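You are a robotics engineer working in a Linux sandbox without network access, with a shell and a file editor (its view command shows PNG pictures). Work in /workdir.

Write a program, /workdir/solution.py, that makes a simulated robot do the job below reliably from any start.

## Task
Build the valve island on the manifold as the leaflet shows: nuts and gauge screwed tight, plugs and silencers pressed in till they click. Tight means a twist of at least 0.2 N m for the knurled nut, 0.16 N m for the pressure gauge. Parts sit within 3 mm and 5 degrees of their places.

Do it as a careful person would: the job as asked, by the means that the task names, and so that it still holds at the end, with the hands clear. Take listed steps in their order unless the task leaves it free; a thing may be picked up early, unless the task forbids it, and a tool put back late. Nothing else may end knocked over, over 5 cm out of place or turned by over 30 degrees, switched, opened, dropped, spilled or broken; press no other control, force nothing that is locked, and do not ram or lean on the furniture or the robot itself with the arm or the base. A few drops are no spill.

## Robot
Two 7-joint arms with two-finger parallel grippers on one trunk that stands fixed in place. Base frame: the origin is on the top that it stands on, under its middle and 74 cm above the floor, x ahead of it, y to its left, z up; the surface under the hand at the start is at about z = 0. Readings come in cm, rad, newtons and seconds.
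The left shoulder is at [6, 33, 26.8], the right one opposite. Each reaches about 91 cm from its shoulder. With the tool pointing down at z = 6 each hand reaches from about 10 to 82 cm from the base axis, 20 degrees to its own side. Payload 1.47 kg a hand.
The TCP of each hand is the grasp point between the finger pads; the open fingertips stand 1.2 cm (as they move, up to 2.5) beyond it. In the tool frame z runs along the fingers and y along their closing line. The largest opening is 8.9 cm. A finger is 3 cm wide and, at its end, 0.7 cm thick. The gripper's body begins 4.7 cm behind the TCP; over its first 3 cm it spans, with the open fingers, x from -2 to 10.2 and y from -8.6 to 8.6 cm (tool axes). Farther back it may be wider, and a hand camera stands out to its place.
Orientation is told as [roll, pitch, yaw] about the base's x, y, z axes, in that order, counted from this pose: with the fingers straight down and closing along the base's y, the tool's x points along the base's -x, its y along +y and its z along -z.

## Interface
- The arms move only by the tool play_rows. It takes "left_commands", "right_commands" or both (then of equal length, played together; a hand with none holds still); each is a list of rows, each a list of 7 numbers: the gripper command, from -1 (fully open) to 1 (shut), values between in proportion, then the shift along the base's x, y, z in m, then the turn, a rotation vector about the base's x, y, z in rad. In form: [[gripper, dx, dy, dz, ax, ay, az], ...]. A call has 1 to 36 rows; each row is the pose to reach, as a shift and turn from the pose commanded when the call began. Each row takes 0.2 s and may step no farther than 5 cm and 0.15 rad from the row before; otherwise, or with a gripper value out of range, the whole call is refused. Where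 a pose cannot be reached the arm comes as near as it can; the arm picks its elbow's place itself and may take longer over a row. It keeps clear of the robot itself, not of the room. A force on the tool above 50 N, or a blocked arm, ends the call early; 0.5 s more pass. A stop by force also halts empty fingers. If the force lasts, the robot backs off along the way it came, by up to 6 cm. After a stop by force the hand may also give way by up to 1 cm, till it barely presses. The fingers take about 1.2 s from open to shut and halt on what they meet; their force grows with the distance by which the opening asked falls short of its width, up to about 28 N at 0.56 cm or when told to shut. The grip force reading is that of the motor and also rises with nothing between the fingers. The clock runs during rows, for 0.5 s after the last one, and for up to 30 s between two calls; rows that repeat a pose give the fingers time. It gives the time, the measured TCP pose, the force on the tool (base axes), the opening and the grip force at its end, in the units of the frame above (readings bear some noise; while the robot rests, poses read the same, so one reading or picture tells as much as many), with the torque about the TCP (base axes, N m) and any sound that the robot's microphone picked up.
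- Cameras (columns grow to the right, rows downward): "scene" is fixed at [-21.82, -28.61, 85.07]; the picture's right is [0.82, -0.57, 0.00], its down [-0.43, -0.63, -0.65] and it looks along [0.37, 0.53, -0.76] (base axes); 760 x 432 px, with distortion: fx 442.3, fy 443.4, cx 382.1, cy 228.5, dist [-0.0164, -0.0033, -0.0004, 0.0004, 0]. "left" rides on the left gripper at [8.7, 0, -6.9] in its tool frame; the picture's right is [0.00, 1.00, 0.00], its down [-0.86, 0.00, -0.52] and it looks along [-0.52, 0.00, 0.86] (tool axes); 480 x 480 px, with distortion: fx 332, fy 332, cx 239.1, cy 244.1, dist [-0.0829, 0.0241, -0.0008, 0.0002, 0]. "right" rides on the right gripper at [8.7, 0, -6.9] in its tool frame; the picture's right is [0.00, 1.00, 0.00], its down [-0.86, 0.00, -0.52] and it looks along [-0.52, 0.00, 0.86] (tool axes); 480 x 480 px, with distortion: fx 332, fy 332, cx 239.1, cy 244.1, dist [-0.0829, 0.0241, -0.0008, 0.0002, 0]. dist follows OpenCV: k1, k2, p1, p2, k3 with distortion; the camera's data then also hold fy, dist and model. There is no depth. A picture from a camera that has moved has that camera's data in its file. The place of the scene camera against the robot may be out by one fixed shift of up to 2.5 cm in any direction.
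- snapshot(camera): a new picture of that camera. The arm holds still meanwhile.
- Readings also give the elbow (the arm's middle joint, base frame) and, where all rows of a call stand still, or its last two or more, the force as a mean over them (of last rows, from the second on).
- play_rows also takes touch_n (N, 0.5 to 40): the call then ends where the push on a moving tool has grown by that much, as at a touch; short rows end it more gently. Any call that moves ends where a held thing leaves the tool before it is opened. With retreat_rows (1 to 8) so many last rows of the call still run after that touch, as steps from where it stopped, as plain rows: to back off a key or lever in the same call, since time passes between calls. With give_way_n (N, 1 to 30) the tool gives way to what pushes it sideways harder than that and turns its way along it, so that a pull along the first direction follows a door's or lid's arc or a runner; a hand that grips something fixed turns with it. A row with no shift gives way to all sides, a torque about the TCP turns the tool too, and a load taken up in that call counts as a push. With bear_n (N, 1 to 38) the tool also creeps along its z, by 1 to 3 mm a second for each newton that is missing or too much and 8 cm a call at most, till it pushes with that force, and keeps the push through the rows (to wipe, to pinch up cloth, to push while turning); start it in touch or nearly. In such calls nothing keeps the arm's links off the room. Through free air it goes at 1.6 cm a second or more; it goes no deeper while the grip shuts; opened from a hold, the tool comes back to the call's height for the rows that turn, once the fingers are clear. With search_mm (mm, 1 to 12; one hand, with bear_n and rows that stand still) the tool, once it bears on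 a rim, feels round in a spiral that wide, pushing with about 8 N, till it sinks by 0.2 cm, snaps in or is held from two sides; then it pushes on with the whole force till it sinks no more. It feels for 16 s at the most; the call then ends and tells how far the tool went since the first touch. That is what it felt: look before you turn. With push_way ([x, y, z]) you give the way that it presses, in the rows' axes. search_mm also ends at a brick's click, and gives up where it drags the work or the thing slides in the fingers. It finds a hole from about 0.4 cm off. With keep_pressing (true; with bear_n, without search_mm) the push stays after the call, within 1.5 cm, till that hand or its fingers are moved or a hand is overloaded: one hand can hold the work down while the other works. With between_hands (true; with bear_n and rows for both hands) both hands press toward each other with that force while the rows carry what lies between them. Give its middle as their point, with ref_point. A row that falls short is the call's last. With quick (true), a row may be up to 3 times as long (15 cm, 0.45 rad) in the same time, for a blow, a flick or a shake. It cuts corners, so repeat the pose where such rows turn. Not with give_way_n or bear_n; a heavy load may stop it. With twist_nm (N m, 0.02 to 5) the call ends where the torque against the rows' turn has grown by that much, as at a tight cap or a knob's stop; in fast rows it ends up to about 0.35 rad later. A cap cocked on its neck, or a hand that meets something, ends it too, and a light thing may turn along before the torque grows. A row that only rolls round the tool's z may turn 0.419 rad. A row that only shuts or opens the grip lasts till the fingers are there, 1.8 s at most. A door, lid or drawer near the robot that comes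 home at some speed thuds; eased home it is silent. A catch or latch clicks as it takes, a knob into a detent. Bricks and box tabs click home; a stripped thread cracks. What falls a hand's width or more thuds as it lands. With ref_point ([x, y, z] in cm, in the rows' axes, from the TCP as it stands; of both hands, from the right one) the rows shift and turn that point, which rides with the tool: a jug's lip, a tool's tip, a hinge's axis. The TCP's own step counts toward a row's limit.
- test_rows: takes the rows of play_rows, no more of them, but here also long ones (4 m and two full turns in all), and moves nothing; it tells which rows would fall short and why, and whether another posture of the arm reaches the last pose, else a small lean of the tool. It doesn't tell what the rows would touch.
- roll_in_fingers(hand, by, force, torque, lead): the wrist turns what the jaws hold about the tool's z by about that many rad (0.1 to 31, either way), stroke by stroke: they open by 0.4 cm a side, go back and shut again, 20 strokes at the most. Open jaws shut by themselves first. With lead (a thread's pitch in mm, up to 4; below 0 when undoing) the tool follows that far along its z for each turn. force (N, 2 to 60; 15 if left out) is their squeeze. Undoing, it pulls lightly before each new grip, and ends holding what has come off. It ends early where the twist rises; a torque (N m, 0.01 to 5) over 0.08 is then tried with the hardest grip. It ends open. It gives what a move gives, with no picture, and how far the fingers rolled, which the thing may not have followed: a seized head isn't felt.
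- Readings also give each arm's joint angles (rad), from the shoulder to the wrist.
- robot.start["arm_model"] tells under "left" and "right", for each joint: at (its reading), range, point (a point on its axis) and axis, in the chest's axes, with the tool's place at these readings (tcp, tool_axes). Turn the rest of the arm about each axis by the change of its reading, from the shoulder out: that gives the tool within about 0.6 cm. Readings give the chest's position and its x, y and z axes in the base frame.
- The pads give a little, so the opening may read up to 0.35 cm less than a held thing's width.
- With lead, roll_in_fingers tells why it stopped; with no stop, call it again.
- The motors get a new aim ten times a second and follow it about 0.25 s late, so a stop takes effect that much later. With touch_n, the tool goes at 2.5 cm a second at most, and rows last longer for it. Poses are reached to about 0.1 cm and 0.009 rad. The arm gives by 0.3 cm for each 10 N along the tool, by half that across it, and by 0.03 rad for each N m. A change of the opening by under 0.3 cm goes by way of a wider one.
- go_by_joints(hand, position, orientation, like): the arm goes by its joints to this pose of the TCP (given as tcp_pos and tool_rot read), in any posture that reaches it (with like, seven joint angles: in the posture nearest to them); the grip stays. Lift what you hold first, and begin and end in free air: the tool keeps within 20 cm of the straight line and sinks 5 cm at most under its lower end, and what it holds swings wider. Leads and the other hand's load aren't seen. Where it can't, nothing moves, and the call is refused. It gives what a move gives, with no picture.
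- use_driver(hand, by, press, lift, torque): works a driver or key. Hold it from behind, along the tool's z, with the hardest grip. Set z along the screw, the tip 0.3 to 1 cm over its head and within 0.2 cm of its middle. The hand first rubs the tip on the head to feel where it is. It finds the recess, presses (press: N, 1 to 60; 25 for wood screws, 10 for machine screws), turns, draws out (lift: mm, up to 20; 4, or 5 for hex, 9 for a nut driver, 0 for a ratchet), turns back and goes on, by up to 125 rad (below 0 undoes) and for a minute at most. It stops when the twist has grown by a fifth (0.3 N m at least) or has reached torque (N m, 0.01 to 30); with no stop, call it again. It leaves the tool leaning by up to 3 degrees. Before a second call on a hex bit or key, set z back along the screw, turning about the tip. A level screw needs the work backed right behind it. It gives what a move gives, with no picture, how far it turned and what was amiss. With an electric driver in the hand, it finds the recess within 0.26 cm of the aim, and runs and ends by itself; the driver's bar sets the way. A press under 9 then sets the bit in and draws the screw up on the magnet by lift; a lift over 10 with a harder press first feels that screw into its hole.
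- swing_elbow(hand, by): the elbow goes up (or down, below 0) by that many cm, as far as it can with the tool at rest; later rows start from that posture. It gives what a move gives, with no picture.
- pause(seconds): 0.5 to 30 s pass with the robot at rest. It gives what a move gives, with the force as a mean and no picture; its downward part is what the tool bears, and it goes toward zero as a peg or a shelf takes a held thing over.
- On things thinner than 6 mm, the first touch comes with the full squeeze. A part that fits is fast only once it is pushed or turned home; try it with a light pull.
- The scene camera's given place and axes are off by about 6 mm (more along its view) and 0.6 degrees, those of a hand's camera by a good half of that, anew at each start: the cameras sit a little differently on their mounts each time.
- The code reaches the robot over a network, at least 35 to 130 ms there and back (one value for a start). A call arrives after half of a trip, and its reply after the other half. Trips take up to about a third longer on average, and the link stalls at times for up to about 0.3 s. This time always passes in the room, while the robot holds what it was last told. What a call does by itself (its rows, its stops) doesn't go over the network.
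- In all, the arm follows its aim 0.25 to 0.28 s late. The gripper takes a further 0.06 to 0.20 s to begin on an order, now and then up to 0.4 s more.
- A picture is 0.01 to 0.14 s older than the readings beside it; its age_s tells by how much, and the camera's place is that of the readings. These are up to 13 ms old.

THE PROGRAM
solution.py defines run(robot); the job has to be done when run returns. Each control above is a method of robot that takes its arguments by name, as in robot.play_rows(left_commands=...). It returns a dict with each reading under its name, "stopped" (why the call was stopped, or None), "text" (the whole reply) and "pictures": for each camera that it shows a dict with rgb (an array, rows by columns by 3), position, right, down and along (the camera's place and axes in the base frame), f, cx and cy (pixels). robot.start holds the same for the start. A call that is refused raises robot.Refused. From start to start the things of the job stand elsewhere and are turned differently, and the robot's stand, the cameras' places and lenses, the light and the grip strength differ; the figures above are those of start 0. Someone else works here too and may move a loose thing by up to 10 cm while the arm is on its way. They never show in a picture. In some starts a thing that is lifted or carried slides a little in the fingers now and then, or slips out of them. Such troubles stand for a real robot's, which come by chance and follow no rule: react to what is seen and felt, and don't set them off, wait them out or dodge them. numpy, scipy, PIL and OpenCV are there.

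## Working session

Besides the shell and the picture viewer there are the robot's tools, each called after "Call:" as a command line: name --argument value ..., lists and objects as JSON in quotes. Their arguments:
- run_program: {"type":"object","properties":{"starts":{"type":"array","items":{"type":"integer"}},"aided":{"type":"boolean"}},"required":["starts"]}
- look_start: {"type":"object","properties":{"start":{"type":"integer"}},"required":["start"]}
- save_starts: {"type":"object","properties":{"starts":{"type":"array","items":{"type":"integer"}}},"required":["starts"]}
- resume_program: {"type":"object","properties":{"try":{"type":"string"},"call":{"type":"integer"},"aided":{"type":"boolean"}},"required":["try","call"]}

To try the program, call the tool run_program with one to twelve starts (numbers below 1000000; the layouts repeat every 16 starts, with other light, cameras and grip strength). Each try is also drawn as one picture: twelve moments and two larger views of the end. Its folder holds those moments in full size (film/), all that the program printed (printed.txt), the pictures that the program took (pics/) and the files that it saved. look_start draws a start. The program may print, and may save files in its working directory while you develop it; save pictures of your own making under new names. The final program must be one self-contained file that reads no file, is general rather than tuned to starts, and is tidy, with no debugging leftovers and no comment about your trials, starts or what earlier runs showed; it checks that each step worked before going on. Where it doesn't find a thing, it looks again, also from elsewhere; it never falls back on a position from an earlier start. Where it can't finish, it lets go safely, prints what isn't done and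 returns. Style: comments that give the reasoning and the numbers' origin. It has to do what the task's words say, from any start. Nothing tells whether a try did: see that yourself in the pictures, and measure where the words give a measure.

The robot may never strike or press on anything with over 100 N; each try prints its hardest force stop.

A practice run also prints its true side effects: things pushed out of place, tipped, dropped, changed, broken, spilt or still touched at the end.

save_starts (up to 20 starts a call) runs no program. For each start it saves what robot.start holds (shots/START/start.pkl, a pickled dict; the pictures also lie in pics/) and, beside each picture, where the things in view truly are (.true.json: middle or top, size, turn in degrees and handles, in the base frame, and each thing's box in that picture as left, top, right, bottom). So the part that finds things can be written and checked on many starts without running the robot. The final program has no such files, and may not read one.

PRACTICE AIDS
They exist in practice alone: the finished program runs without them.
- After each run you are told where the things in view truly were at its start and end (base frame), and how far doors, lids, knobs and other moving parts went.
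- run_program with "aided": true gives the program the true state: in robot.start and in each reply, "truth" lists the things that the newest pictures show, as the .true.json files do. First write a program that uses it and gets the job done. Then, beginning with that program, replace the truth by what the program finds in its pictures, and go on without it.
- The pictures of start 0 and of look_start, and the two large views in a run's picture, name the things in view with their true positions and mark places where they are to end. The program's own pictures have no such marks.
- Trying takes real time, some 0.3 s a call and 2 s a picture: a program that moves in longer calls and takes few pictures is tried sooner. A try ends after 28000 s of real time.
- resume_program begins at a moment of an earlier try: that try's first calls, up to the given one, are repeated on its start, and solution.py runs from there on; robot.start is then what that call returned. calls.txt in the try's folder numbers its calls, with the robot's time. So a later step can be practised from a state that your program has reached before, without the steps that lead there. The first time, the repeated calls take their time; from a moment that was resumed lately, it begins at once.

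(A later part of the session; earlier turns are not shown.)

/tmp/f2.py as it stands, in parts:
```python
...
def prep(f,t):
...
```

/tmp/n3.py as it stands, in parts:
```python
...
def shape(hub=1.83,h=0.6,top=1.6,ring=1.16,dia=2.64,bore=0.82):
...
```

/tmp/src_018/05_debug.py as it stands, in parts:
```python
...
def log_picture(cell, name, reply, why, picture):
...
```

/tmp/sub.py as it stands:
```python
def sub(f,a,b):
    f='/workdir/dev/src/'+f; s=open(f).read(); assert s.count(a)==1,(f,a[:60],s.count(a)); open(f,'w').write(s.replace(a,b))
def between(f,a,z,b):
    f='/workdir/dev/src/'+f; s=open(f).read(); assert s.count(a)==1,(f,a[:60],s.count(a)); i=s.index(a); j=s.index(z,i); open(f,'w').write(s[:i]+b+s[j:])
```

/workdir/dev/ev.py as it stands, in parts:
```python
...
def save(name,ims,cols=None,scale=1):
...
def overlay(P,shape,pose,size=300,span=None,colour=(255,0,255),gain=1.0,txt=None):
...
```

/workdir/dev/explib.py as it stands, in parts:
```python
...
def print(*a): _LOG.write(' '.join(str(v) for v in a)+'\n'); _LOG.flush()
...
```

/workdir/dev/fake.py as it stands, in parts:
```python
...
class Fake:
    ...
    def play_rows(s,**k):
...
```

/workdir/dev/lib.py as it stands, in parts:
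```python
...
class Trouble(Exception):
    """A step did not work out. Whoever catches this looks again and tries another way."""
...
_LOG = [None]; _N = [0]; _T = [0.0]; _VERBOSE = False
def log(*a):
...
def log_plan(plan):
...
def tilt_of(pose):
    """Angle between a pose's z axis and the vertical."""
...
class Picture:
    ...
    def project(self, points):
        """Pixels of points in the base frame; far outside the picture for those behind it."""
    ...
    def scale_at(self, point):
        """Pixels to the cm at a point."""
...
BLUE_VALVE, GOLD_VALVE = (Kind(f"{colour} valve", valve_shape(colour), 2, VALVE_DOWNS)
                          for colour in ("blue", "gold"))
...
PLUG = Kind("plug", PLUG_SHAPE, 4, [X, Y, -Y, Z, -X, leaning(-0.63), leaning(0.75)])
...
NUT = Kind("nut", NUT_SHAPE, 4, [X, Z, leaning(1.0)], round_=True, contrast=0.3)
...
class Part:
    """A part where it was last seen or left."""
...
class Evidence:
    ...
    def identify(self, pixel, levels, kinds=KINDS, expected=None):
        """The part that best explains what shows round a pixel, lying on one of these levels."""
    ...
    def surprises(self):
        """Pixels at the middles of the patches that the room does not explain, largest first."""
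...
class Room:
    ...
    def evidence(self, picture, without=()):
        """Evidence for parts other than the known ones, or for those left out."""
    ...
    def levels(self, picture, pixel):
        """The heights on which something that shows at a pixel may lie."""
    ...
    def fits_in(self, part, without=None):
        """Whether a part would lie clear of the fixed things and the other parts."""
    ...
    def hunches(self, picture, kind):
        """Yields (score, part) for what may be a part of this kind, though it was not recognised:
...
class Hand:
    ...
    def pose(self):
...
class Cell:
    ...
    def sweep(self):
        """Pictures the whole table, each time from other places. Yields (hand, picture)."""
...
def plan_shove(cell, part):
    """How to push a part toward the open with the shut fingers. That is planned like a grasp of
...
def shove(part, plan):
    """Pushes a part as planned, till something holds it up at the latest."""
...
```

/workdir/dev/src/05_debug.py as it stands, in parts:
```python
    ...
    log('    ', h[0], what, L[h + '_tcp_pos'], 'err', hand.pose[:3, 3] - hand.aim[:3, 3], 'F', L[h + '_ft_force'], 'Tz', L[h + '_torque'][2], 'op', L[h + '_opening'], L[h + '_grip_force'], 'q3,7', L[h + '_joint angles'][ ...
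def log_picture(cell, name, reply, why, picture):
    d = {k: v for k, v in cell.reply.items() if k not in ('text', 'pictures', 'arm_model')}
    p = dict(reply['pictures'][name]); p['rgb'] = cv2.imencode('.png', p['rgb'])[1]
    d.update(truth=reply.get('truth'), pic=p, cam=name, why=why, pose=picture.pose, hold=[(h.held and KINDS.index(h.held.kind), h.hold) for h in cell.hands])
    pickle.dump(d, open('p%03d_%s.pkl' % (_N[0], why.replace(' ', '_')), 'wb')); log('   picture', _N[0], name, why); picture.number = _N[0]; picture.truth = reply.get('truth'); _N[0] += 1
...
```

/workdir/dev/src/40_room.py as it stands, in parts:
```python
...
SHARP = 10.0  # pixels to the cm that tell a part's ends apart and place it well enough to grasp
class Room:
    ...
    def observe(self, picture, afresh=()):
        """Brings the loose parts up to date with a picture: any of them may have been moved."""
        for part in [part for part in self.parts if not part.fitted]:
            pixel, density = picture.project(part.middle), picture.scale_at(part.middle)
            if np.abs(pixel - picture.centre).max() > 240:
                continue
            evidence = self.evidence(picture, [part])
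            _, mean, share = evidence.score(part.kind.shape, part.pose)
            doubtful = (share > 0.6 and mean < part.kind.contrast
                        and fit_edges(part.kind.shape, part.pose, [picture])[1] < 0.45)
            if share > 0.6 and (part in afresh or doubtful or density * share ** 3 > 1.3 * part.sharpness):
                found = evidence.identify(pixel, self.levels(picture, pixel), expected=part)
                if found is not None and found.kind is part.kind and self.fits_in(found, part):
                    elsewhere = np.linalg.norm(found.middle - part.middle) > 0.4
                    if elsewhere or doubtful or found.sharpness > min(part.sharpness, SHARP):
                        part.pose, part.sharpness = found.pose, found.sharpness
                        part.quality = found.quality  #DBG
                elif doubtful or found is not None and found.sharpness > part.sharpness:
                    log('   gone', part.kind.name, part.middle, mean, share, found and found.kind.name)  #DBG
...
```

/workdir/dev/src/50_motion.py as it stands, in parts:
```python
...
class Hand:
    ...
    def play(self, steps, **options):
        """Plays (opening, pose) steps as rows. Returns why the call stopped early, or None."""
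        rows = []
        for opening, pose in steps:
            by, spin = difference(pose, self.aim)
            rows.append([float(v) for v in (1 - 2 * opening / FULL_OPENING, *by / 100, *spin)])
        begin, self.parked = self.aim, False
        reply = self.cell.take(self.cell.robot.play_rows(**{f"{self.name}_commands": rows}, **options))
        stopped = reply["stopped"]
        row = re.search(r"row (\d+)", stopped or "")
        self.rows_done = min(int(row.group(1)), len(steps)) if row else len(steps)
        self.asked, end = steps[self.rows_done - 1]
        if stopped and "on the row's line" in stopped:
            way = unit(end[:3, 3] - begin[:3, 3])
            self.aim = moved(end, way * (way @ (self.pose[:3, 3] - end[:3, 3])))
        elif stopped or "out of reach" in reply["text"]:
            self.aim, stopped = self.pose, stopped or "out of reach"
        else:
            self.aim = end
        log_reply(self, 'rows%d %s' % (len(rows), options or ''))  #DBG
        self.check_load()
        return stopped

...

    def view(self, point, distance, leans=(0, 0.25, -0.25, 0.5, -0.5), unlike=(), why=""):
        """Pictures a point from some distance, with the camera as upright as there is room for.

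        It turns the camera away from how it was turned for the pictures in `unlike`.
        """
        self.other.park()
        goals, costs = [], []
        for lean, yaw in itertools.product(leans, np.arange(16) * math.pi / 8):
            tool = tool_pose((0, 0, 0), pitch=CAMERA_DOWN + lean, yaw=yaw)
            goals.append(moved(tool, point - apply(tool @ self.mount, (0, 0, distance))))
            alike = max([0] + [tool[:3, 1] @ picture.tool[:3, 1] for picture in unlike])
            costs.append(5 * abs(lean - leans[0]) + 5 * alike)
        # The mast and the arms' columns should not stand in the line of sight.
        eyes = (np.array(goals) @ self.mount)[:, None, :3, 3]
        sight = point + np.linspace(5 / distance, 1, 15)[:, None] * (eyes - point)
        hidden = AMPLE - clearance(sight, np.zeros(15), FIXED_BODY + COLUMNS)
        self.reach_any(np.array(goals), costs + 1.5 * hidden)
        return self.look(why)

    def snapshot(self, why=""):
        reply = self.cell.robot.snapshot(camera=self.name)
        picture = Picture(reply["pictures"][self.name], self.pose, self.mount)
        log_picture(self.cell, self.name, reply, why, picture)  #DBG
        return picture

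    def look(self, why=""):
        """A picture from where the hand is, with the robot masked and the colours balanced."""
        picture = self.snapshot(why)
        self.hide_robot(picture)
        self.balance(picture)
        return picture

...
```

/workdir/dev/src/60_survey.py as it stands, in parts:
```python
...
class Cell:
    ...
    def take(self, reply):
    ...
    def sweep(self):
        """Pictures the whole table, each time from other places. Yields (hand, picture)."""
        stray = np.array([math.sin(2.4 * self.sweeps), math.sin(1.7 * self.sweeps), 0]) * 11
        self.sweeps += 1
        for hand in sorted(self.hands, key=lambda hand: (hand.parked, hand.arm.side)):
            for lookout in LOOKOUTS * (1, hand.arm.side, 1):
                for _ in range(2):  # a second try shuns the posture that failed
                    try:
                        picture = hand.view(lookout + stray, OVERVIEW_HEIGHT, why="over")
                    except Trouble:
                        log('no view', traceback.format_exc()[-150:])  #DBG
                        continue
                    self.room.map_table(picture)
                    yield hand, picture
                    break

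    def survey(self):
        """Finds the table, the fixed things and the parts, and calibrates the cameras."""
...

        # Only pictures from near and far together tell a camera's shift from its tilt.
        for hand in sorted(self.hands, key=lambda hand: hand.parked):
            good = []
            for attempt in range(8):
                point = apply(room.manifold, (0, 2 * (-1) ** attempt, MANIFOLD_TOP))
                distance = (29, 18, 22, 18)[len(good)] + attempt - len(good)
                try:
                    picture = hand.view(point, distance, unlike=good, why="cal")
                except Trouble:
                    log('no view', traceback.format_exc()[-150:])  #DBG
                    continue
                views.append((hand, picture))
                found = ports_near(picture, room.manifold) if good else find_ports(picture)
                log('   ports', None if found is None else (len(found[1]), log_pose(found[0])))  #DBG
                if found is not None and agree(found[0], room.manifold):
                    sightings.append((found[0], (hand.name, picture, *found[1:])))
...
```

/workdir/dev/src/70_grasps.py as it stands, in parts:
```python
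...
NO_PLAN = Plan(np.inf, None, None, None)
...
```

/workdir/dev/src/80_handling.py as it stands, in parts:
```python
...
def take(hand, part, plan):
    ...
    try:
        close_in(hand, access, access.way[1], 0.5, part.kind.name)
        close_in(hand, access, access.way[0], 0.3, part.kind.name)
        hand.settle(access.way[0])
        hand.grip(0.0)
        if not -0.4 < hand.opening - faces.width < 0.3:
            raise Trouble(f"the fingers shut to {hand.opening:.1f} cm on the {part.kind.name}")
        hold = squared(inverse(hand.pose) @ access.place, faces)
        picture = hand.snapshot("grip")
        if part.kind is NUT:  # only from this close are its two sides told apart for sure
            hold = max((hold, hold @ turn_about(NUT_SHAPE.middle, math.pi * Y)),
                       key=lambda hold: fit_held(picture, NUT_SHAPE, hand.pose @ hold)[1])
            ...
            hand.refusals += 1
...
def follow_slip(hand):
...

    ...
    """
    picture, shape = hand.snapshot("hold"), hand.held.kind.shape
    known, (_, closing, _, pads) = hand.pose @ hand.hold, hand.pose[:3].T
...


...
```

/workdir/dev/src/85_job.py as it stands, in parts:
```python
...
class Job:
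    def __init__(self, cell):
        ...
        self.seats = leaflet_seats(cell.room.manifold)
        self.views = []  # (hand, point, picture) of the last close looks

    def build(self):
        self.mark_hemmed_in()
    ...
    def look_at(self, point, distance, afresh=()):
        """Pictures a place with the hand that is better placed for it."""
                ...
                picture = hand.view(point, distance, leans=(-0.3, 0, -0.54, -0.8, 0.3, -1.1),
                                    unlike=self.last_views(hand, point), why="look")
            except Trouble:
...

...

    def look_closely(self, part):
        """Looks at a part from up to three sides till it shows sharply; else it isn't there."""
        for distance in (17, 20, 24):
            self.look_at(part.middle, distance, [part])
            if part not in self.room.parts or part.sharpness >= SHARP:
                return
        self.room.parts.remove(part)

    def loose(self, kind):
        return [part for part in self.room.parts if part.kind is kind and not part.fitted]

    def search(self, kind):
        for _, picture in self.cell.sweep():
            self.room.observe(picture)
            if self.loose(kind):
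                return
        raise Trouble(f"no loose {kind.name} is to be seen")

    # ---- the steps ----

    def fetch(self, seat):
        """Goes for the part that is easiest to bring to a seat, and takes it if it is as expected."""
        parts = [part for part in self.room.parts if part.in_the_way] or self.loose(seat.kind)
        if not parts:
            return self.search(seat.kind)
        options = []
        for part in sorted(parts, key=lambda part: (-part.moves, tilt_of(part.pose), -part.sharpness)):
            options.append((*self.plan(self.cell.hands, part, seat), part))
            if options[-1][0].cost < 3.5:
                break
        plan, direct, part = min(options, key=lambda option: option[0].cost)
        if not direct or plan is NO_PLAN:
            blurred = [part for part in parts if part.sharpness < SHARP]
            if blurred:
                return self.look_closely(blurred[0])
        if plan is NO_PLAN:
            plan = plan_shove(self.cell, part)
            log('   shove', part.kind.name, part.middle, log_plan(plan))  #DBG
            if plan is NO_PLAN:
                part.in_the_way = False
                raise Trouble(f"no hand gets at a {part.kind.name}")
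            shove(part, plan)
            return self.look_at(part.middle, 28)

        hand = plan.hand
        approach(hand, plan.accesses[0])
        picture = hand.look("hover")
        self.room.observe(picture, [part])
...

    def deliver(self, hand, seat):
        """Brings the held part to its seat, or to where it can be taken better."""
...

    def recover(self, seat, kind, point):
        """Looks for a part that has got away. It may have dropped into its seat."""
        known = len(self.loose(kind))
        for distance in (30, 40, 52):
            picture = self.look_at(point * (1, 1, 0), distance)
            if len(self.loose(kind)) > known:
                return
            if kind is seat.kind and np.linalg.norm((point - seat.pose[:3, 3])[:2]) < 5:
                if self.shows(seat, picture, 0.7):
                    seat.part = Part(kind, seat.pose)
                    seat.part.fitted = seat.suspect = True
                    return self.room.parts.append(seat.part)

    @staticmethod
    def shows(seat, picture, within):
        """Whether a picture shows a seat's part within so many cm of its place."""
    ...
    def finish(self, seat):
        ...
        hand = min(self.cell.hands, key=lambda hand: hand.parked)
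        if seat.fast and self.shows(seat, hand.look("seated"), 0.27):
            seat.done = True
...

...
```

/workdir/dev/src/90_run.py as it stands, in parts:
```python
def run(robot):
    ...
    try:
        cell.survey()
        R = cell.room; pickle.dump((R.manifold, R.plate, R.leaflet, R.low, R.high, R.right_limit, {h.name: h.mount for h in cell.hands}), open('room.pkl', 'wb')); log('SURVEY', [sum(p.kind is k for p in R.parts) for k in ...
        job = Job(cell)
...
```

View /tmp/a.png

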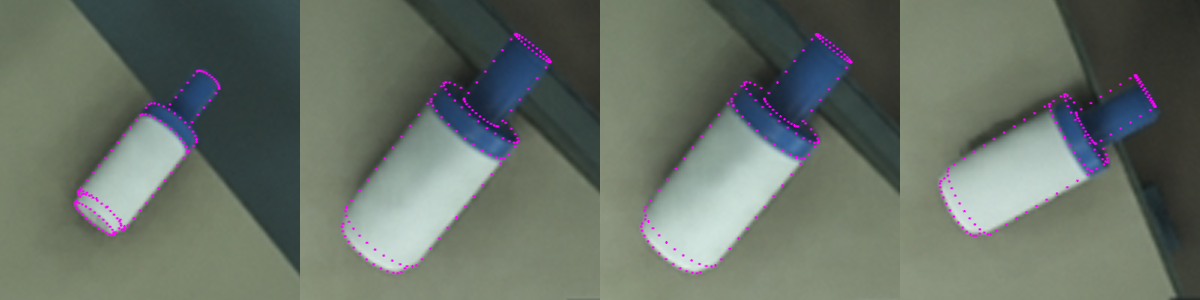

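```bash
cd /workdir/dev/src; cat 38_edges.py; sed -n '/def edges/,/^$/p' 33_shapes.py; grep -n "def plan_grasp" -A62 70_grasps.py
```

```text
# --------------------------------------------------------------------------------------
# Fitting a shape's edges to pictures, which gives its pose to a fraction of a pixel
# --------------------------------------------------------------------------------------
ON_LEVEL = np.diag([1.0, 1.0, 0, 0, 0, 0.3])[[0, 1, 5]]  # what a thing at rest is free to do


def find_edges(picture, points, runs, reach):
    """Seeks the clearest edge within `reach` pixels across each point of a model's edge.

    Returns the directions searched, how far off the edges are, and how clear (0 to 1).
    """
    pixels = picture.project(points)
    along = unit(picture.project(points + 0.01 * runs) - pixels)
    across = along[:, ::-1] * (1, -1)
    steps = np.arange(-reach - 1.5, reach + 1.6, 0.5)
    line = pixels[:, None] + steps[:, None] * across[:, None]
    colours = sum(sample(picture.tones, line + side * along[:, None]) for side in (-1.2, 0, 1.2)) / 3
    slope = np.linalg.norm(colours[:, 4:] - colours[:, :-4], axis=-1)
    before, here, after, steps = slope[:, :-2], slope[:, 1:-1], slope[:, 2:], steps[3:-3]
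    peaks = (here >= before) & (here > after)
    merit = peaks * np.sqrt(here) * np.exp(-0.5 * (steps / reach) ** 2)
    best = np.arange(len(points)), merit.argmax(1)
    bend = np.maximum(2 * here[best] - before[best] - after[best], 1e-6)
    offsets = steps[best[1]] + 0.25 * np.clip((after[best] - before[best]) / bend, -1, 1)
    return across, offsets, peaks[best] * np.clip((here[best] - 0.04) / 0.16, 0, 1)


def fit_edges(shape, pose, pictures, freedom=ON_LEVEL, reaches=(4, 3, 2, 1.5, 1.5)):
    """Moves a pose till the shape's edges lie on the pictures' edges.

    Each row of `freedom` is a likely shift and turn (base axes, about the shape's middle).
    Returns the pose and the share of the edges that the pictures confirm.
    """
    total, support = np.zeros(len(freedom)), 0.0
    for reach in reaches:
        middle, rows = apply(pose, shape.middle), []
        for picture in pictures:
            points, runs, lengths = shape.edges(pose, picture)
            if len(points):
                across, offsets, clear = find_edges(picture, points, runs, reach)
                motions = freedom[:, None, :3] + np.cross(freedom[:, None, 3:], points - middle)
                flows = (picture.project(points + 0.01 * motions) - picture.project(points)) / 0.01
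                spans = np.linalg.norm(picture.project(points + lengths[:, None] * runs)
                                       - picture.project(points), axis=1)
                rows.append(((flows * across).sum(-1).T, offsets, clear, spans))
        if not rows:
            return pose, 0.0
        rates, offsets, clear, spans = (np.concatenate(column) for column in zip(*rows))
        step = np.zeros(len(freedom))
        for tolerance in reach * np.array([0.7, 0.45, 0.3, 0.3]):
            misfit = offsets - rates @ step
            # Errors are shared along an edge: 10 pixels of it count as one reading.
            weights = clear * spans / 10 / (1 + (misfit / tolerance) ** 2) ** 2 / 0.4 ** 2
            step = np.linalg.solve(rates.T @ (weights[:, None] * rates) + np.eye(len(freedom)),
                                   rates.T @ (weights * offsets) - total)
        total += step
        change = step @ freedom
        pose = shift(change[:3]) @ turn_about(middle, change[3:]) @ pose
        support = np.average(clear * (np.abs(offsets - rates @ step) < 0.9), weights=spans + 1e-9)
    return pose, support


    def edges(self, pose, picture):
        """Points on the edges that the picture should show, their directions and lengths."""
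        eye = apply(inverse(pose), picture.eye)
        sight = unit(eye - self.points)
        one, other = ((normals * sight).sum(1) > 0 for normals in (self.normals, self.other_normals))
        outline = one != other
        # A rounded edge shows where the sight grazes it, or else halfway round.
        corner = self.normals + self.other_normals
        corner /= (corner * self.normals).sum(1, keepdims=True)
        grazed = unit(np.cross(self.runs, sight))
        grazed *= np.sign((grazed * corner).sum(1, keepdims=True))
        outward = np.where(outline[:, None], grazed, unit(corner))
        points = apply(pose, self.points + self.roundings[:, None] * (outward - corner))
        order = self.order(eye)
        depth = np.zeros(len(self.prisms), int)
        depth[order] = 1 + np.arange(len(order))
        canvas = np.zeros_like(picture.clear)
        self.paint(canvas, pose, picture, depth)
        pixels = picture.project(points)
        keep = (outline | (one & self.sharp)) & picture.shows(pixels)
        keep &= sample(canvas, np.round(pixels)) <= depth[self.owners]
        return points[keep], self.runs[keep] @ pose[:3, :3].T, self.lengths[keep]

219:def plan_grasp(hands, kind, grasps, sites, solids):
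220-    """The best hand and grasp that serve at all these sites. Leaning ones are slow to go
221-    through, so they are only tried where no plain one does well."""
222-    best = NO_PLAN
223-    for most_lean, enough in ((0.1, 3.5), (0.6, 5.0), (1.6, np.inf)):
224-        admitted = [site.admits(grasps, most_lean) for site in sites]
225-        chosen = shortlist(grasps, sites, admitted, solids, best.cost)
226-        for hand in hands:
227-            left, found = chosen, []
228-            for site, fit in zip(sites, admitted):
229-                found.append(site.accesses(hand, kind, grasps, left, fit, solids))
230-                left = np.array(list(found[-1]), int)
231-            for index in left:
232-                accesses = [by_grasp[index] for by_grasp in found]
233-                cost = grasps.costs[index] + sum(access.cost for access in accesses)
234-                if cost < best.cost:
235-                    best = Plan(cost, hand, grasps.faces[index], accesses)
236-        if best.cost < enough:
237-            break
238-    return best
239-
240-
```

```bash
cd /workdir; cat > /tmp/h2.py <<'E'
import sys; sys.path.insert(0,'/workdir/dev'); sys.argv=sys.argv[:1]; sys.path.insert(0,'/tmp')
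from ev import *
import f2,io
ims=[]
for d,k,pos,ns in (('111',NUT,(24.5,-42.8,1.1),('p065_look','p066_look','p082_look','p089_look')),('98',PLUG,(47.0,-40.3,1.4),('p075_look','p080_look','p084_look','p088_hover')),('109',GOLD_VALVE,(54.1,20.6,4.4),('p032_look','p033_look','p059_look','p058_hover'))):
  for n in ns:
    R,P=f2.prep('/workdir/runs/025_start'+d+'/'+n+'.pkl',None); pos=np.array(pos); px=P.project(pos); ev=R.evidence(P)
    lib._LOG[0]=io.StringIO(); lib._VERBOSE=True
    S=[s for s in ev.surprises() if np.linalg.norm(s-px)*P.pixel_size<k.shape.radius+1]
    f=ev.identify(S[0],R.levels(P,S[0])) if S else None
    print(n,len(S),'%.1f'%P.scale_at(pos),f and (f.kind.name,f.middle,round(math.degrees(tilt_of(f.pose))),round(f.sharpness,1),np.array(f.quality),R.fits_in(f)))
    H=[p for s,p in R.hunches(P,k) if np.linalg.norm(p.middle-pos)<5]
    ims.append(overlay(P,(f or H[0]).kind.shape,(f or H[0]).pose,span=2.2*k.shape.radius*P.scale_at(pos),gain=1.5) if f or H else np.zeros((300,300,3),np.uint8))
save('/tmp/a.png',ims,4)
E
export OMP_NUM_THREADS=1 OPENBLAS_NUM_THREADS=1; rm -f /tmp/a.png; python /tmp/h2.py
```

```text
p065_look 1 17.9 ('nut', array([ 24.8 , -41.67,   1.22]), 57, np.float64(4.2), array([2.85, 0.71, 0.49]), True)
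p066_look 1 16.5 None
p082_look 1 17.7 ('nut', array([ 24.66, -42.44,   0.8 ]), 0, np.float64(13.4), array([3.17, 1.  , 0.52]), True)
p089_look 1 16.4 ('nut', array([ 24.65, -42.46,   0.8 ]), 0, np.float64(11.9), array([3.13, 1.  , 0.51]), True)
p075_look 1 16.6 None
p080_look 1 16.3 None
p084_look 1 19.6 None
p088_hover 1 15.9 None
p032_look 1 9.0 ('gold valve', array([54.15, 18.65,  1.68]), 157, np.float64(4.5), array([3.67, 0.88, 0.54]), False)
p033_look 1 23.4 None
p059_look 1 10.6 ('gold valve', array([53.69, 19.78,  1.71]), 174, np.float64(2.3), array([3.69, 0.79, 0.41]), False)
p058_hover 1 21.5 ('gold valve', array([54.48, 20.67,  1.28]), 90, np.float64(2.1), array([3.54, 0.62, 0.41]), False)
```

View /tmp/a.png

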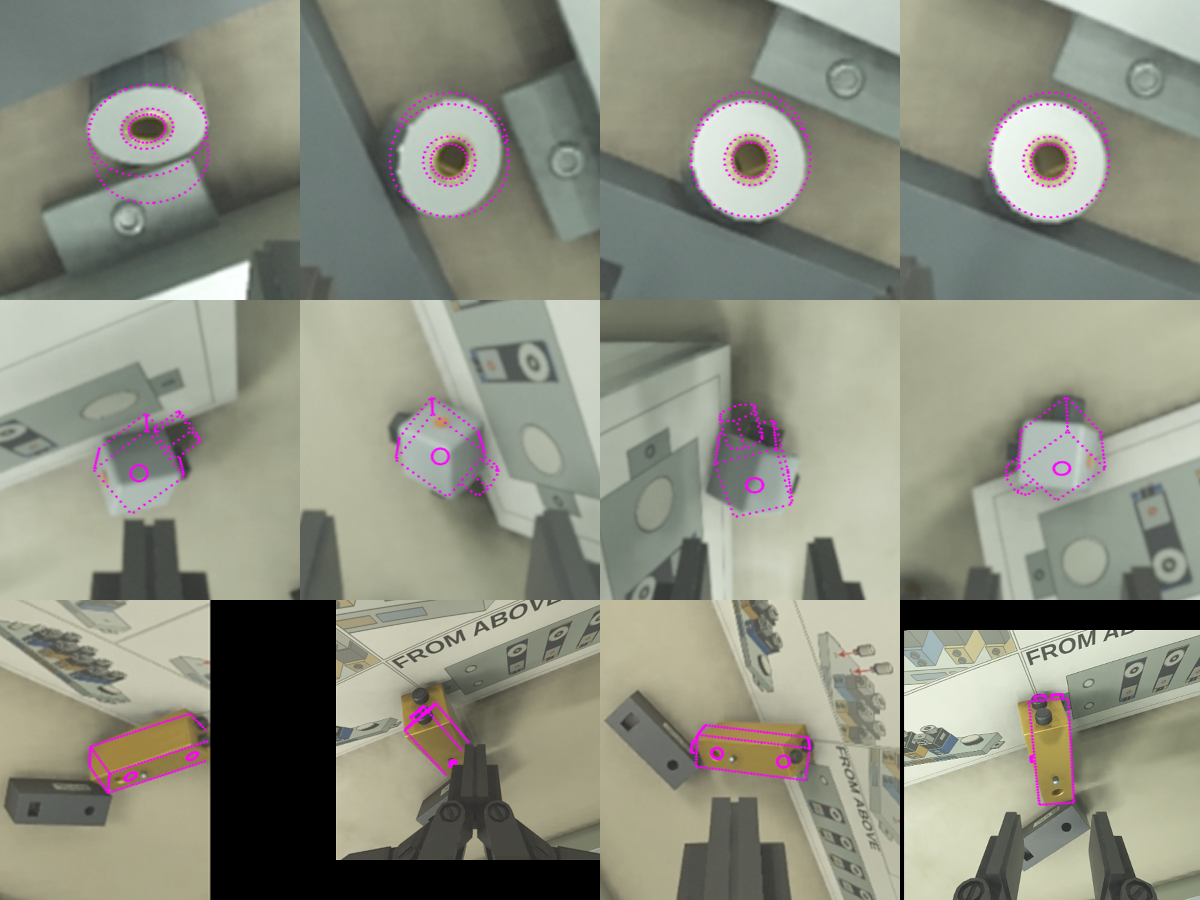

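```bash
cd /workdir; cat > /tmp/e.py <<'E'
import sys; sys.path.insert(0,'/tmp')
from sub import *
between('85_job.py','    def look_closely(self, part):','    def loose(self, kind):','''    def look_closely(self, part):
        """Looks at a part from up to three sides till it shows sharply. One that is partly hidden
        from every side has to do as it shows; one that is not recognised at all isn't there."""
        part.sharpness = min(part.sharpness, SHARP / 4)
        for distance in (17, 20, 24):
            self.look_at(part.middle, distance, [part])
            if part not in self.room.parts or part.sharpness >= SHARP:
                return
        if part.sharpness > SHARP / 4:
            part.sharpness = SHARP
        else:
            self.room.parts.remove(part)

''')
between('85_job.py','    def search(self, kind):','    # ---- the steps ----','''    def search(self, kind):
        pictures = []
        for _, picture in self.cell.sweep():
            pictures.append(picture)
            self.room.observe(picture)
            if self.loose(kind):
                return
        self.follow_up(kind, pictures)
        if not self.loose(kind):
            raise Trouble(f"no loose {kind.name} is to be seen")

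    def follow_up(self, kind, pictures):
        """Looks closely where most pictures hint at a part that none of them bears out. If it isn't
        recognised from there either, it may lean on something, so it is pushed off that."""
        def near(point, other):
            return np.linalg.norm((point - other)[:2]) < kind.shape.radius

        def promise(point):
            score = sum(score for score, part in hunches if near(part.middle, point))
            return score / 3 ** sum(near(place, point) for place in self.followed)

        hunches = [hunch for picture in pictures for hunch in self.room.hunches(picture, kind)]
        if not hunches:
            return
        point, known = max((part.middle for _, part in hunches), key=promise), len(self.loose(kind))
        self.followed.append(point)
        picture = self.look_at(point, 22)
        part = next((part for _, part in self.room.hunches(picture, kind) if near(part.middle, point)), None)
        log('   hunch', kind.name, point, promise(point), len(self.loose(kind)) - known, part and part.middle)  #DBG
        if part is not None and len(self.loose(kind)) <= known:
            self.push_out(part)

''')
sub('85_job.py','''            plan = plan_shove(self.cell, part)
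            log('   shove', part.kind.name, part.middle, log_plan(plan))  #DBG
            if plan is NO_PLAN:
                part.in_the_way = False
                raise Trouble(f"no hand gets at a {part.kind.name}")
            shove(part, plan)
            return self.look_at(part.middle, 28)
''','''            return self.push_out(part)
''')
sub('85_job.py','''    def deliver(self, hand, seat):''','''    def push_out(self, part):
        """Shoves a part that can't be taken as it lies, and looks where it has got to."""
        plan = plan_shove(self.cell, part)
        log('   shove', part.kind.name, part.middle, log_plan(plan))  #DBG
        if plan is NO_PLAN:
            part.in_the_way = False
            raise Trouble(f"no hand gets at a {part.kind.name}")
        shove(part, plan)
        self.look_at(part.middle, 28)

    def deliver(self, hand, seat):''')
sub('85_job.py','''        known = len(self.loose(kind))
        for distance in (30, 40, 52):
            picture = self.look_at(point * (1, 1, 0), distance)
            if len(self.loose(kind)) > known:
                return
            if kind is seat.kind and np.linalg.norm((point - seat.pose[:3, 3])[:2]) < 5:
                if self.shows(seat, picture, 0.7):
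                    seat.part = Part(kind, seat.pose)
                    seat.part.fitted = seat.suspect = True
                    return self.room.parts.append(seat.part)
''','''        known, pictures = len(self.loose(kind)), []
        over_seat = kind is seat.kind and np.linalg.norm((point - seat.pose[:3, 3])[:2]) < 5
        for distance in (30, 40, 52):
            pictures.append(self.look_at(point * (1, 1, 0), distance))
            if len(self.loose(kind)) > known:
                return
            if over_seat and self.shows(seat, pictures[-1], 0.7):
                seat.part = Part(kind, seat.pose)
                seat.part.fitted = seat.suspect = True
                return self.room.parts.append(seat.part)
        self.follow_up(kind, pictures)
''')
sub('85_job.py','''last close looks
''','''last close looks
        self.followed = []  # the points where a part was suspected and looked for
''')
sub('40_room.py','if share > 0.6 and (part in afresh or doubtful or density * share ** 3 > 1.3 * part.sharpness):','if doubtful or share > 0.5 and (part in afresh or density * share ** 3 > 1.3 * part.sharpness):')
E
python /tmp/e.py; cat dev/e22.py; cat dev/src/70_grasps.py | sed -n 1,218p
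```

```text
# experiment: each seat's part is dropped once, and that very part has to be fitted
_take = take
_STATE = {"drop": False, "rng": None, "hidden": []}
def take(hand, part, plan):
    _take(hand, part, plan)
    if not _STATE["drop"] or part.kind is not _STATE["kind"]:
        return
    _STATE["drop"] = False
    rng = _STATE["rng"]
    goals = []
    for i in range(30):
        a = rng.uniform(0, math.tau); tilt = rng.uniform(0.3, 1.3 if part.kind is NUT else 1.0)
        goals.append(moved(hand.aim, (rng.uniform(-5, 5), rng.uniform(-5, 5), rng.uniform(0, 8)), tilt * np.array([math.cos(a), math.sin(a), 0])))
    try:
        hand.reach_any(np.array(goals), np.arange(30) * 0.3)
    except Trouble as t:
        log('   (no drop pose)', t)
        if hand.held is None:
            raise
    _STATE["hidden"] = [p for p in hand.cell.room.parts if p.kind is part.kind]
    hand.held = None
    hand.grip(6.0)
    hand.grip(0.0)
    hand.cell.lost.append((part.kind, hand.pose[:3, 3]))
    log('   DROPPED', part.kind.name, hand.pose[:3, 3])
    raise Trouble("dropped on purpose")


def _loose(self, kind):
    return [p for p in self.room.parts if p.kind is kind and not p.fitted and p not in _STATE["hidden"]]
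Job.loose = _loose


def _quick(self):
    _STATE["rng"] = np.random.default_rng(int(abs(self.room.manifold[0, 3]) * 1e4))
    self.mark_hemmed_in()
    for index in (0, 1, 4, 5, 8, 9, 12, 16, 18):
        _STATE.update(drop=index != 5, kind=self.seats[index].kind, hidden=[])
        try:
            self.fill(self.seats[index])
        except Trouble as t:
            log('FAILED', t); print('FAILED', t)
            _STATE.update(drop=False, hidden=[])
            self.fill(self.seats[index])
Job.build = _quick
# --------------------------------------------------------------------------------------
# Choosing a hand, a grasp and the arm's posture. Costs are in points: a plain grasp from
# above in the open has about 1, and one that is only just possible about 10.
# --------------------------------------------------------------------------------------
class Faces:
    """Two opposite sides of a part that the pads can hold, and the patch that both offer."""

    def __init__(self, middle, axis, width, patch, cost=0.0, best=0.0):
        self.pose = shift(middle) @ {"x": turn(Z, math.pi / 2), "y": np.eye(4),
                                     "z": turn(X, math.pi / 2)}[axis]
        self.width, self.half, self.cost = width, np.array(patch) / 2, cost
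        self.best = best * X  # where on the patch the grip does most good


# Long parts are held between their middle and their hole. The other pairs of faces serve to
# right a part that lies on its side.
VALVE_FACES = [Faces((0, 0, 1.49), "y", 2.56, (8.36, 2.98), best=1.0),
               *(Faces((x, 0, 1.49), "z", 2.98, (2.2, 2.56), cost=1) for x in (-2.8, 3.0))]
FACES = {
    BLUE_VALVE: VALVE_FACES, GOLD_VALVE: VALVE_FACES,
    COIL: [Faces((0, 0, 1.38), "y", 2.79, (7.58, 2.75), best=0.9),
           Faces((0, 0, 1.38), "z", 2.75, (7.58, 2.79), cost=1)],
    PLUG: [Faces((0, 0, 1.98), "y", 2.2, (2.4, 2.39)),
           Faces((-0.535, 0, 2.0), "x", 3.47, (1.2, 1.2), cost=2),
           Faces((0, 0, 1.585), "z", 3.17, (0.75, 1.15), cost=2)],
    NUT: [Faces((0, 0, 1.1), "y", 2.5, (0, 1.0))],
    SILENCER: [Faces((0, 0, 2.8), "y", 1.6, (0, 2.8))],
    GAUGE: [Faces((0, 0, 2.9), "y", 4.2, (0, 1.7))],
}


def plane_grid(half, counts):
    x, z = np.meshgrid(*(np.linspace(-h, h, n) for h, n in zip(half, counts)))
    return np.column_stack([x.ravel(), np.zeros(x.size), z.ravel()])


class Grasps:
    """Ways of holding a part: the tool's poses in its frame, with their faces and costs.

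    Grasps of one group differ a little in where the pads lie, and not in how the tool is turned.
    """

    def __init__(self, tools, faces, costs, groups, leeway=0.1):
        self.tools, self.faces = np.array(tools), np.array(faces)
        self.leeway = leeway  # clearance to spare for a grasp that comes out a little different
        self.costs, self.groups = np.array(costs, float), np.array(groups)
        self.widths = np.array([pair.width for pair in faces])


@functools.lru_cache(maxsize=None)
def grasps_for(kind):
    """Grasps from all round each pair of faces, rated by how much of them the pads cover."""
    rows, groups, body = [], itertools.count(1, 3), kind.solid(np.eye(4), 0.3)
    for faces in FACES[kind]:
        patch = plane_grid(faces.half, (25, 15))
        tips = plane_grid(faces.half + (0.9, 0.2), (11 if faces.half[0] else 7, 13))
        most = min(1.0, 2.7 / max(2 * faces.half[0], 0.1))
        balls = hand_balls(faces.width + 1.2)
        palm = balls[balls[:, 2] < -2]
        for angle, side in itertools.product(np.arange(24) * math.pi / 12, (0, math.pi)):
            tool = turn(Y, angle) @ FINGERS_DOWN @ turn(Z, side)
            across, _, along = np.moveaxis((patch - tips[:, None]) @ tool[:3, :3], -1, 0)
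            covered = (np.abs(across) < 1.35) & (along < 0) & (along > -3.2)
            share = np.minimum(covered.mean(1) / most, 1)
            weights = covered / np.maximum(covered.sum(1, keepdims=True), 1)
            costs = (faces.cost + 2.5 * (1 - share) + 0.5 * np.abs((weights * across).sum(1))
                     + 0.25 * np.linalg.norm(weights @ patch - faces.best, axis=1))
            tools = faces.pose @ shift(tips) @ tool @ shift(-fingertip(faces.width) * Z)
            good = (share > 0.28) & (clearance(apply(tools, palm[:, :3]), palm[:, 3], [body]) > 0)
            group = next(groups) + np.clip(np.round((tips - faces.best)[:, 0] / 4.5), -1, 1).astype(int)
            rows += [(tools[i], faces, costs[i], group[i]) for i in np.flatnonzero(good)]
    return Grasps(*zip(*rows))


def same_poses(kind, pose):
    """The poses that a part may be taken to have: a round one can be held at any spin."""
    count = 1 if not kind.round else 16 if abs(pose[2, 2]) > 0.99 else 2
    return pose @ turn(Z, np.arange(count) * math.tau / count)


# A way of getting at a part: its pose, the tool's poses from the part out to where it hovers,
# the joint angles there, and how far the fingers stand open.
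Access = collections.namedtuple("Access", "cost place way joints opening")


class Site:
    """Where a part is taken or left: the poses that it may have there, and the hand's way out,
    which rises straight up and then draws back along the fingers."""

    def __init__(self, places, rise, back, margins=(0.8, 0.5), lean_cost=0.5):
        self.places, self.rise, self.back = places, rise, back
        self.margins = margins  # by how much the fingers stand wider than the part, best first
        self.lean_cost = lean_cost

    def ways(self, tools):
        risen = shift(self.rise * Z) @ tools
        return np.array([tools, risen, risen @ shift(-self.back / 2 * Z), risen @ shift(-self.back * Z)])

    def admits(self, grasps, most_lean):
        """At which places each grasp has its pads side by side, leans little enough, and leaves
        the hand above the table. This is quick, and rules out most of them."""
        rows = self.places[:, 2] @ grasps.tools  # the tool's axes and origin, upward
        fit = (-rows[..., 2] > math.cos(most_lean)) & (np.abs(rows[..., 1]) < 0.45)
        for width in set(grasps.widths):
            some, balls = fit & (grasps.widths == width)[:, None], hand_balls(width)
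            fit[some] = (rows[some][:, :3] @ balls[:, :3].T - balls[:, 3]).min(1) > -rows[some][:, 3]
        return fit

    def tightness(self, grasps, chosen, admitted, solids):
        """Cost and opening for the chosen grasps at each place, as far as the hand alone goes."""
        tools, widths, fit = grasps.tools[chosen], grasps.widths[chosen], admitted[chosen]
        costs, openings = np.full(fit.shape, np.inf), np.zeros(fit.shape)
        for width, (rank, margin) in itertools.product(set(widths), enumerate(self.margins)):
            row, place = np.nonzero(fit & (widths == width)[:, None] & np.isinf(costs))
            ways = self.ways(self.places[place] @ tools[row])
            slack = way_slack(ways, width, width + margin, solids, grasps.leeway)
            row, place, slack = (values[slack > grasps.leeway] for values in (row, place, slack))
            costs[row, place] = 0.7 * rank + 1.2 * np.maximum(0.5 - slack, 0)
            openings[row, place] = width + margin
        return costs, openings

    def accesses(self, hand, kind, grasps, chosen, admitted, solids):
        """The hand's best access for each of the chosen grasps that has one."""
        tightness, openings = self.tightness(grasps, chosen, admitted, solids)
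        row, place = np.nonzero(np.isfinite(tightness))
        index = chosen[row]
        ways = self.ways(self.places[place] @ grasps.tools[index])
        (costs, joints), leans = arm_costs(hand, ways), lean_of(ways[0])
        costs += tightness[row, place] + 2 * leans ** 2 + self.lean_cost * (leans > 0.1)
        found, load = {}, kind.balls
        for i in np.argsort(costs)[:np.isfinite(costs).sum()]:
            if index[i] not in found:
                carried = apply(ways[2:, i] @ inverse(grasps.tools[index[i]]), load[:, :3])
                if clearance(carried, load[:, 3], solids).min() > 0:
                    found[index[i]] = Access(costs[i], self.places[place[i]], ways[:, i], joints[i],
                                             openings[row[i], place[i]])
        return found


def way_slack(ways, width, opening, solids, needed):
    """Least clearance of the hand along each of some ways, shut on a width or open."""
    balls = np.vstack([hand_balls(width), hand_balls(opening)])
    tips = balls[:, 2] > fingertip(opening) - 0.5
    slack = np.full(ways.shape[1], AMPLE)
    # Most ways fail at the fingertips, so those are tried first.
    checks = ([(ways[0], balls[tips], solids)]
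              + [(tools, hand_balls(opening), solids + COLUMNS) for tools in ways]
              + [(tools, hand_balls(FULL_OPENING), GUARDED) for tools in ways])
    for tools, some, against in checks:
        alive = np.flatnonzero(slack > needed)
        centres = apply(tools[alive], some[:, :3])
        slack[alive] = np.minimum(slack[alive], clearance(centres, some[:, 3], against))
    return slack


def strain(joints):
    """Cost of a posture to work in. The robot swings the elbow once the last joint is beyond
    1.7 rad; the arm is soft when stretched; a straight wrist has to whirl."""
    elbow, wrist, roll = joints[..., 3], np.abs(joints[..., 5]), np.abs(joints[..., 6])
    return (cramp(joints) + 1.5 * np.maximum(roll - 1.7, 0) + 4 * np.maximum(1.2 - elbow, 0)
            + 10 * np.maximum(0.35 - wrist, 0))


def arm_costs(hand, ways, postures=POSTURES):
    """Cost of the arm's best posture for each of some ways, and its joint angles at their ends."""
    other_arm = hand.other.arm.solids(hand.other.parking_place())
    solids, balls = hand.cell.room.solids() + other_arm, hand_balls(FULL_OPENING)
    costs, ends = np.full(ways.shape[1], np.inf), np.zeros((ways.shape[1], 7))
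    apart = np.min([clearance(apply(tools, balls[:, :3]), balls[:, 3], other_arm) for tools in ways], 0)
    for posture in postures:
        base = 2 * abs(posture[0]) + 1.5 * posture[1]
        index = np.flatnonzero((costs > base) & (apart > 0))
        joints, worst = None, np.zeros(len(index))
        for tools in ways:
            if not len(index):
                break
            last = joints
            joints, valid = hand.arm.solve(tools[index], posture, seed=last)
            if last is not None:
                valid &= np.abs(joints - last).max(1) < 0.9
            index, joints, worst = index[valid], joints[valid], worst[valid]
            if len(index):
                slack = hand.arm.clearance(joints, solids)
                worst = np.maximum(worst, strain(joints) + 0.5 * (AMPLE - slack))
                index, joints, worst = (values[slack > 0.3] for values in (index, joints, worst))
        if len(index):
            total = (base + worst + 0.3 * (AMPLE - apart[index])
                     + 0.25 * effort(joints - hand.joints) + hand.reluctance(joints))
            better = total < costs[index]
            costs[index[better]], ends[index[better]] = total[better], joints[better]
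    return costs, ends


# A hand with its access to each of one or two sites, by the same grasp.
Plan = collections.namedtuple("Plan", "cost hand faces accesses")
NO_PLAN = Plan(np.inf, None, None, None)


def shortlist(grasps, sites, admitted, solids, limit):
    """Of each group the grasp that does best at all the sites, as far as the hand alone goes.
    The cheap ones are tried first, which mostly rules out the rest."""
    bounds, best = np.full(grasps.groups.max() + 1, limit), {}
    left = np.flatnonzero(np.all([fit.any(1) for fit in admitted], 0))
    left = left[np.lexsort((grasps.costs[left], grasps.groups[left]))]
    ranks = np.arange(len(left)) - np.searchsorted(grasps.groups[left], grasps.groups[left])
    for low, high in ((0, 3), (3, 12), (12, 40), (40, np.inf)):
        batch = left[(ranks >= low) & (ranks < high)]
        totals = grasps.costs[batch]
        for site, fit in sorted(zip(sites, admitted), key=lambda pair: len(pair[0].places)):
            hopeful = totals < bounds[grasps.groups[batch]]
            batch = batch[hopeful]
            totals = totals[hopeful] + site.tightness(grasps, batch, fit, solids)[0].min(1)
        for index, group, total in zip(batch, grasps.groups[batch], totals):
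            if total < bounds[group]:
                bounds[group], best[group] = total, index
    return np.array(list(best.values()), int)
```

```bash
cd /workdir; cat > /tmp/e.py <<'E'
import sys; sys.path.insert(0,'/tmp')
from sub import *
sub('50_motion.py',', unlike=(), why=""):',', unlike=()):')
sub('50_motion.py','return self.look(why)','return self.look()')
sub('50_motion.py','def snapshot(self, why=""):','def snapshot(self):')
sub('50_motion.py','log_picture(self.cell, self.name, reply, why, picture)','log_picture(self.cell, self.name, reply, picture)')
sub('50_motion.py','def look(self, why=""):','def look(self):')
sub('50_motion.py','self.snapshot(why)','self.snapshot()')
sub('60_survey.py',', why="over")',')')
sub('60_survey.py',', why="cal")',')')
sub('80_handling.py','snapshot("grip")','snapshot()')
sub('80_handling.py','snapshot("hold")','snapshot()')
sub('85_job.py',', why="look")',')')
sub('85_job.py','look("hover")','look()')
sub('85_job.py','look("seated")','look()')
sub('05_debug.py','def log_picture(cell, name, reply, why, picture):\n','''def log_picture(cell, name, reply, picture):
    names = {'sweep': 'over', 'survey': 'cal', 'look_at': 'look', 'fetch': 'hover', 'take': 'grip', 'follow_slip': 'hold', 'finish': 'seated'}
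    why = next((names[f.name] for f in traceback.extract_stack()[::-1] if f.name in names), 'other')
''')
sub('50_motion.py','''        reply = self.cell.take(self.cell.robot.play_rows(**{f"{self.name}_commands": rows}, **options))
''','''        options[f"{self.name}_commands"] = rows
        try:
            reply = self.cell.take(self.cell.robot.play_rows(**options))
        except self.cell.robot.Refused as refusal:
            raise Trouble(f"the {self.name} arm's rows were refused ({refusal})") from refusal
''')
sub('50_motion.py',"(len(rows), options or '')","(len(rows), {k: v for k, v in options.items() if 'commands' not in k} or '')")
sub('90_run.py','''        cell.survey()
''','''        for tries_left in (2, 1, 0):
            try:
                cell.survey()
                break
            except Trouble:
                log('TROUBLE in survey', traceback.format_exc()[-200:])  #DBG
                if not tries_left:
                    raise
''')
E
python /tmp/e.py; python dev/build.py final; awk '{ if (length($0)>100) n++; if (length($0)>105) m++; if (length($0)>110) k++ } END {print n,m,k}' solution.py; python -m pyflakes solution.py 2>&1 | head; cat dev/src/00_head.py
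```

```text
/workdir/solution.py 2754 lines
84 27 4
python3.13: No module named pyflakes
"""Builds the valve island that the leaflet shows."""
import collections
import contextlib
import functools
import itertools
import math
import re

import cv2
import numpy as np
from scipy import ndimage
from scipy.optimize import least_squares
from scipy.sparse import csgraph
from scipy.spatial import cKDTree
from scipy.spatial.transform import Rotation


class Trouble(Exception):
    """A step did not work out. Whoever catches this looks again and tries another way."""
```

```bash
cd /workdir; python dev/build.py; python dev/build.py lib
```

```text
/workdir/solution.py 2822 lines
/workdir/dev/lib.py 2822 lines
```

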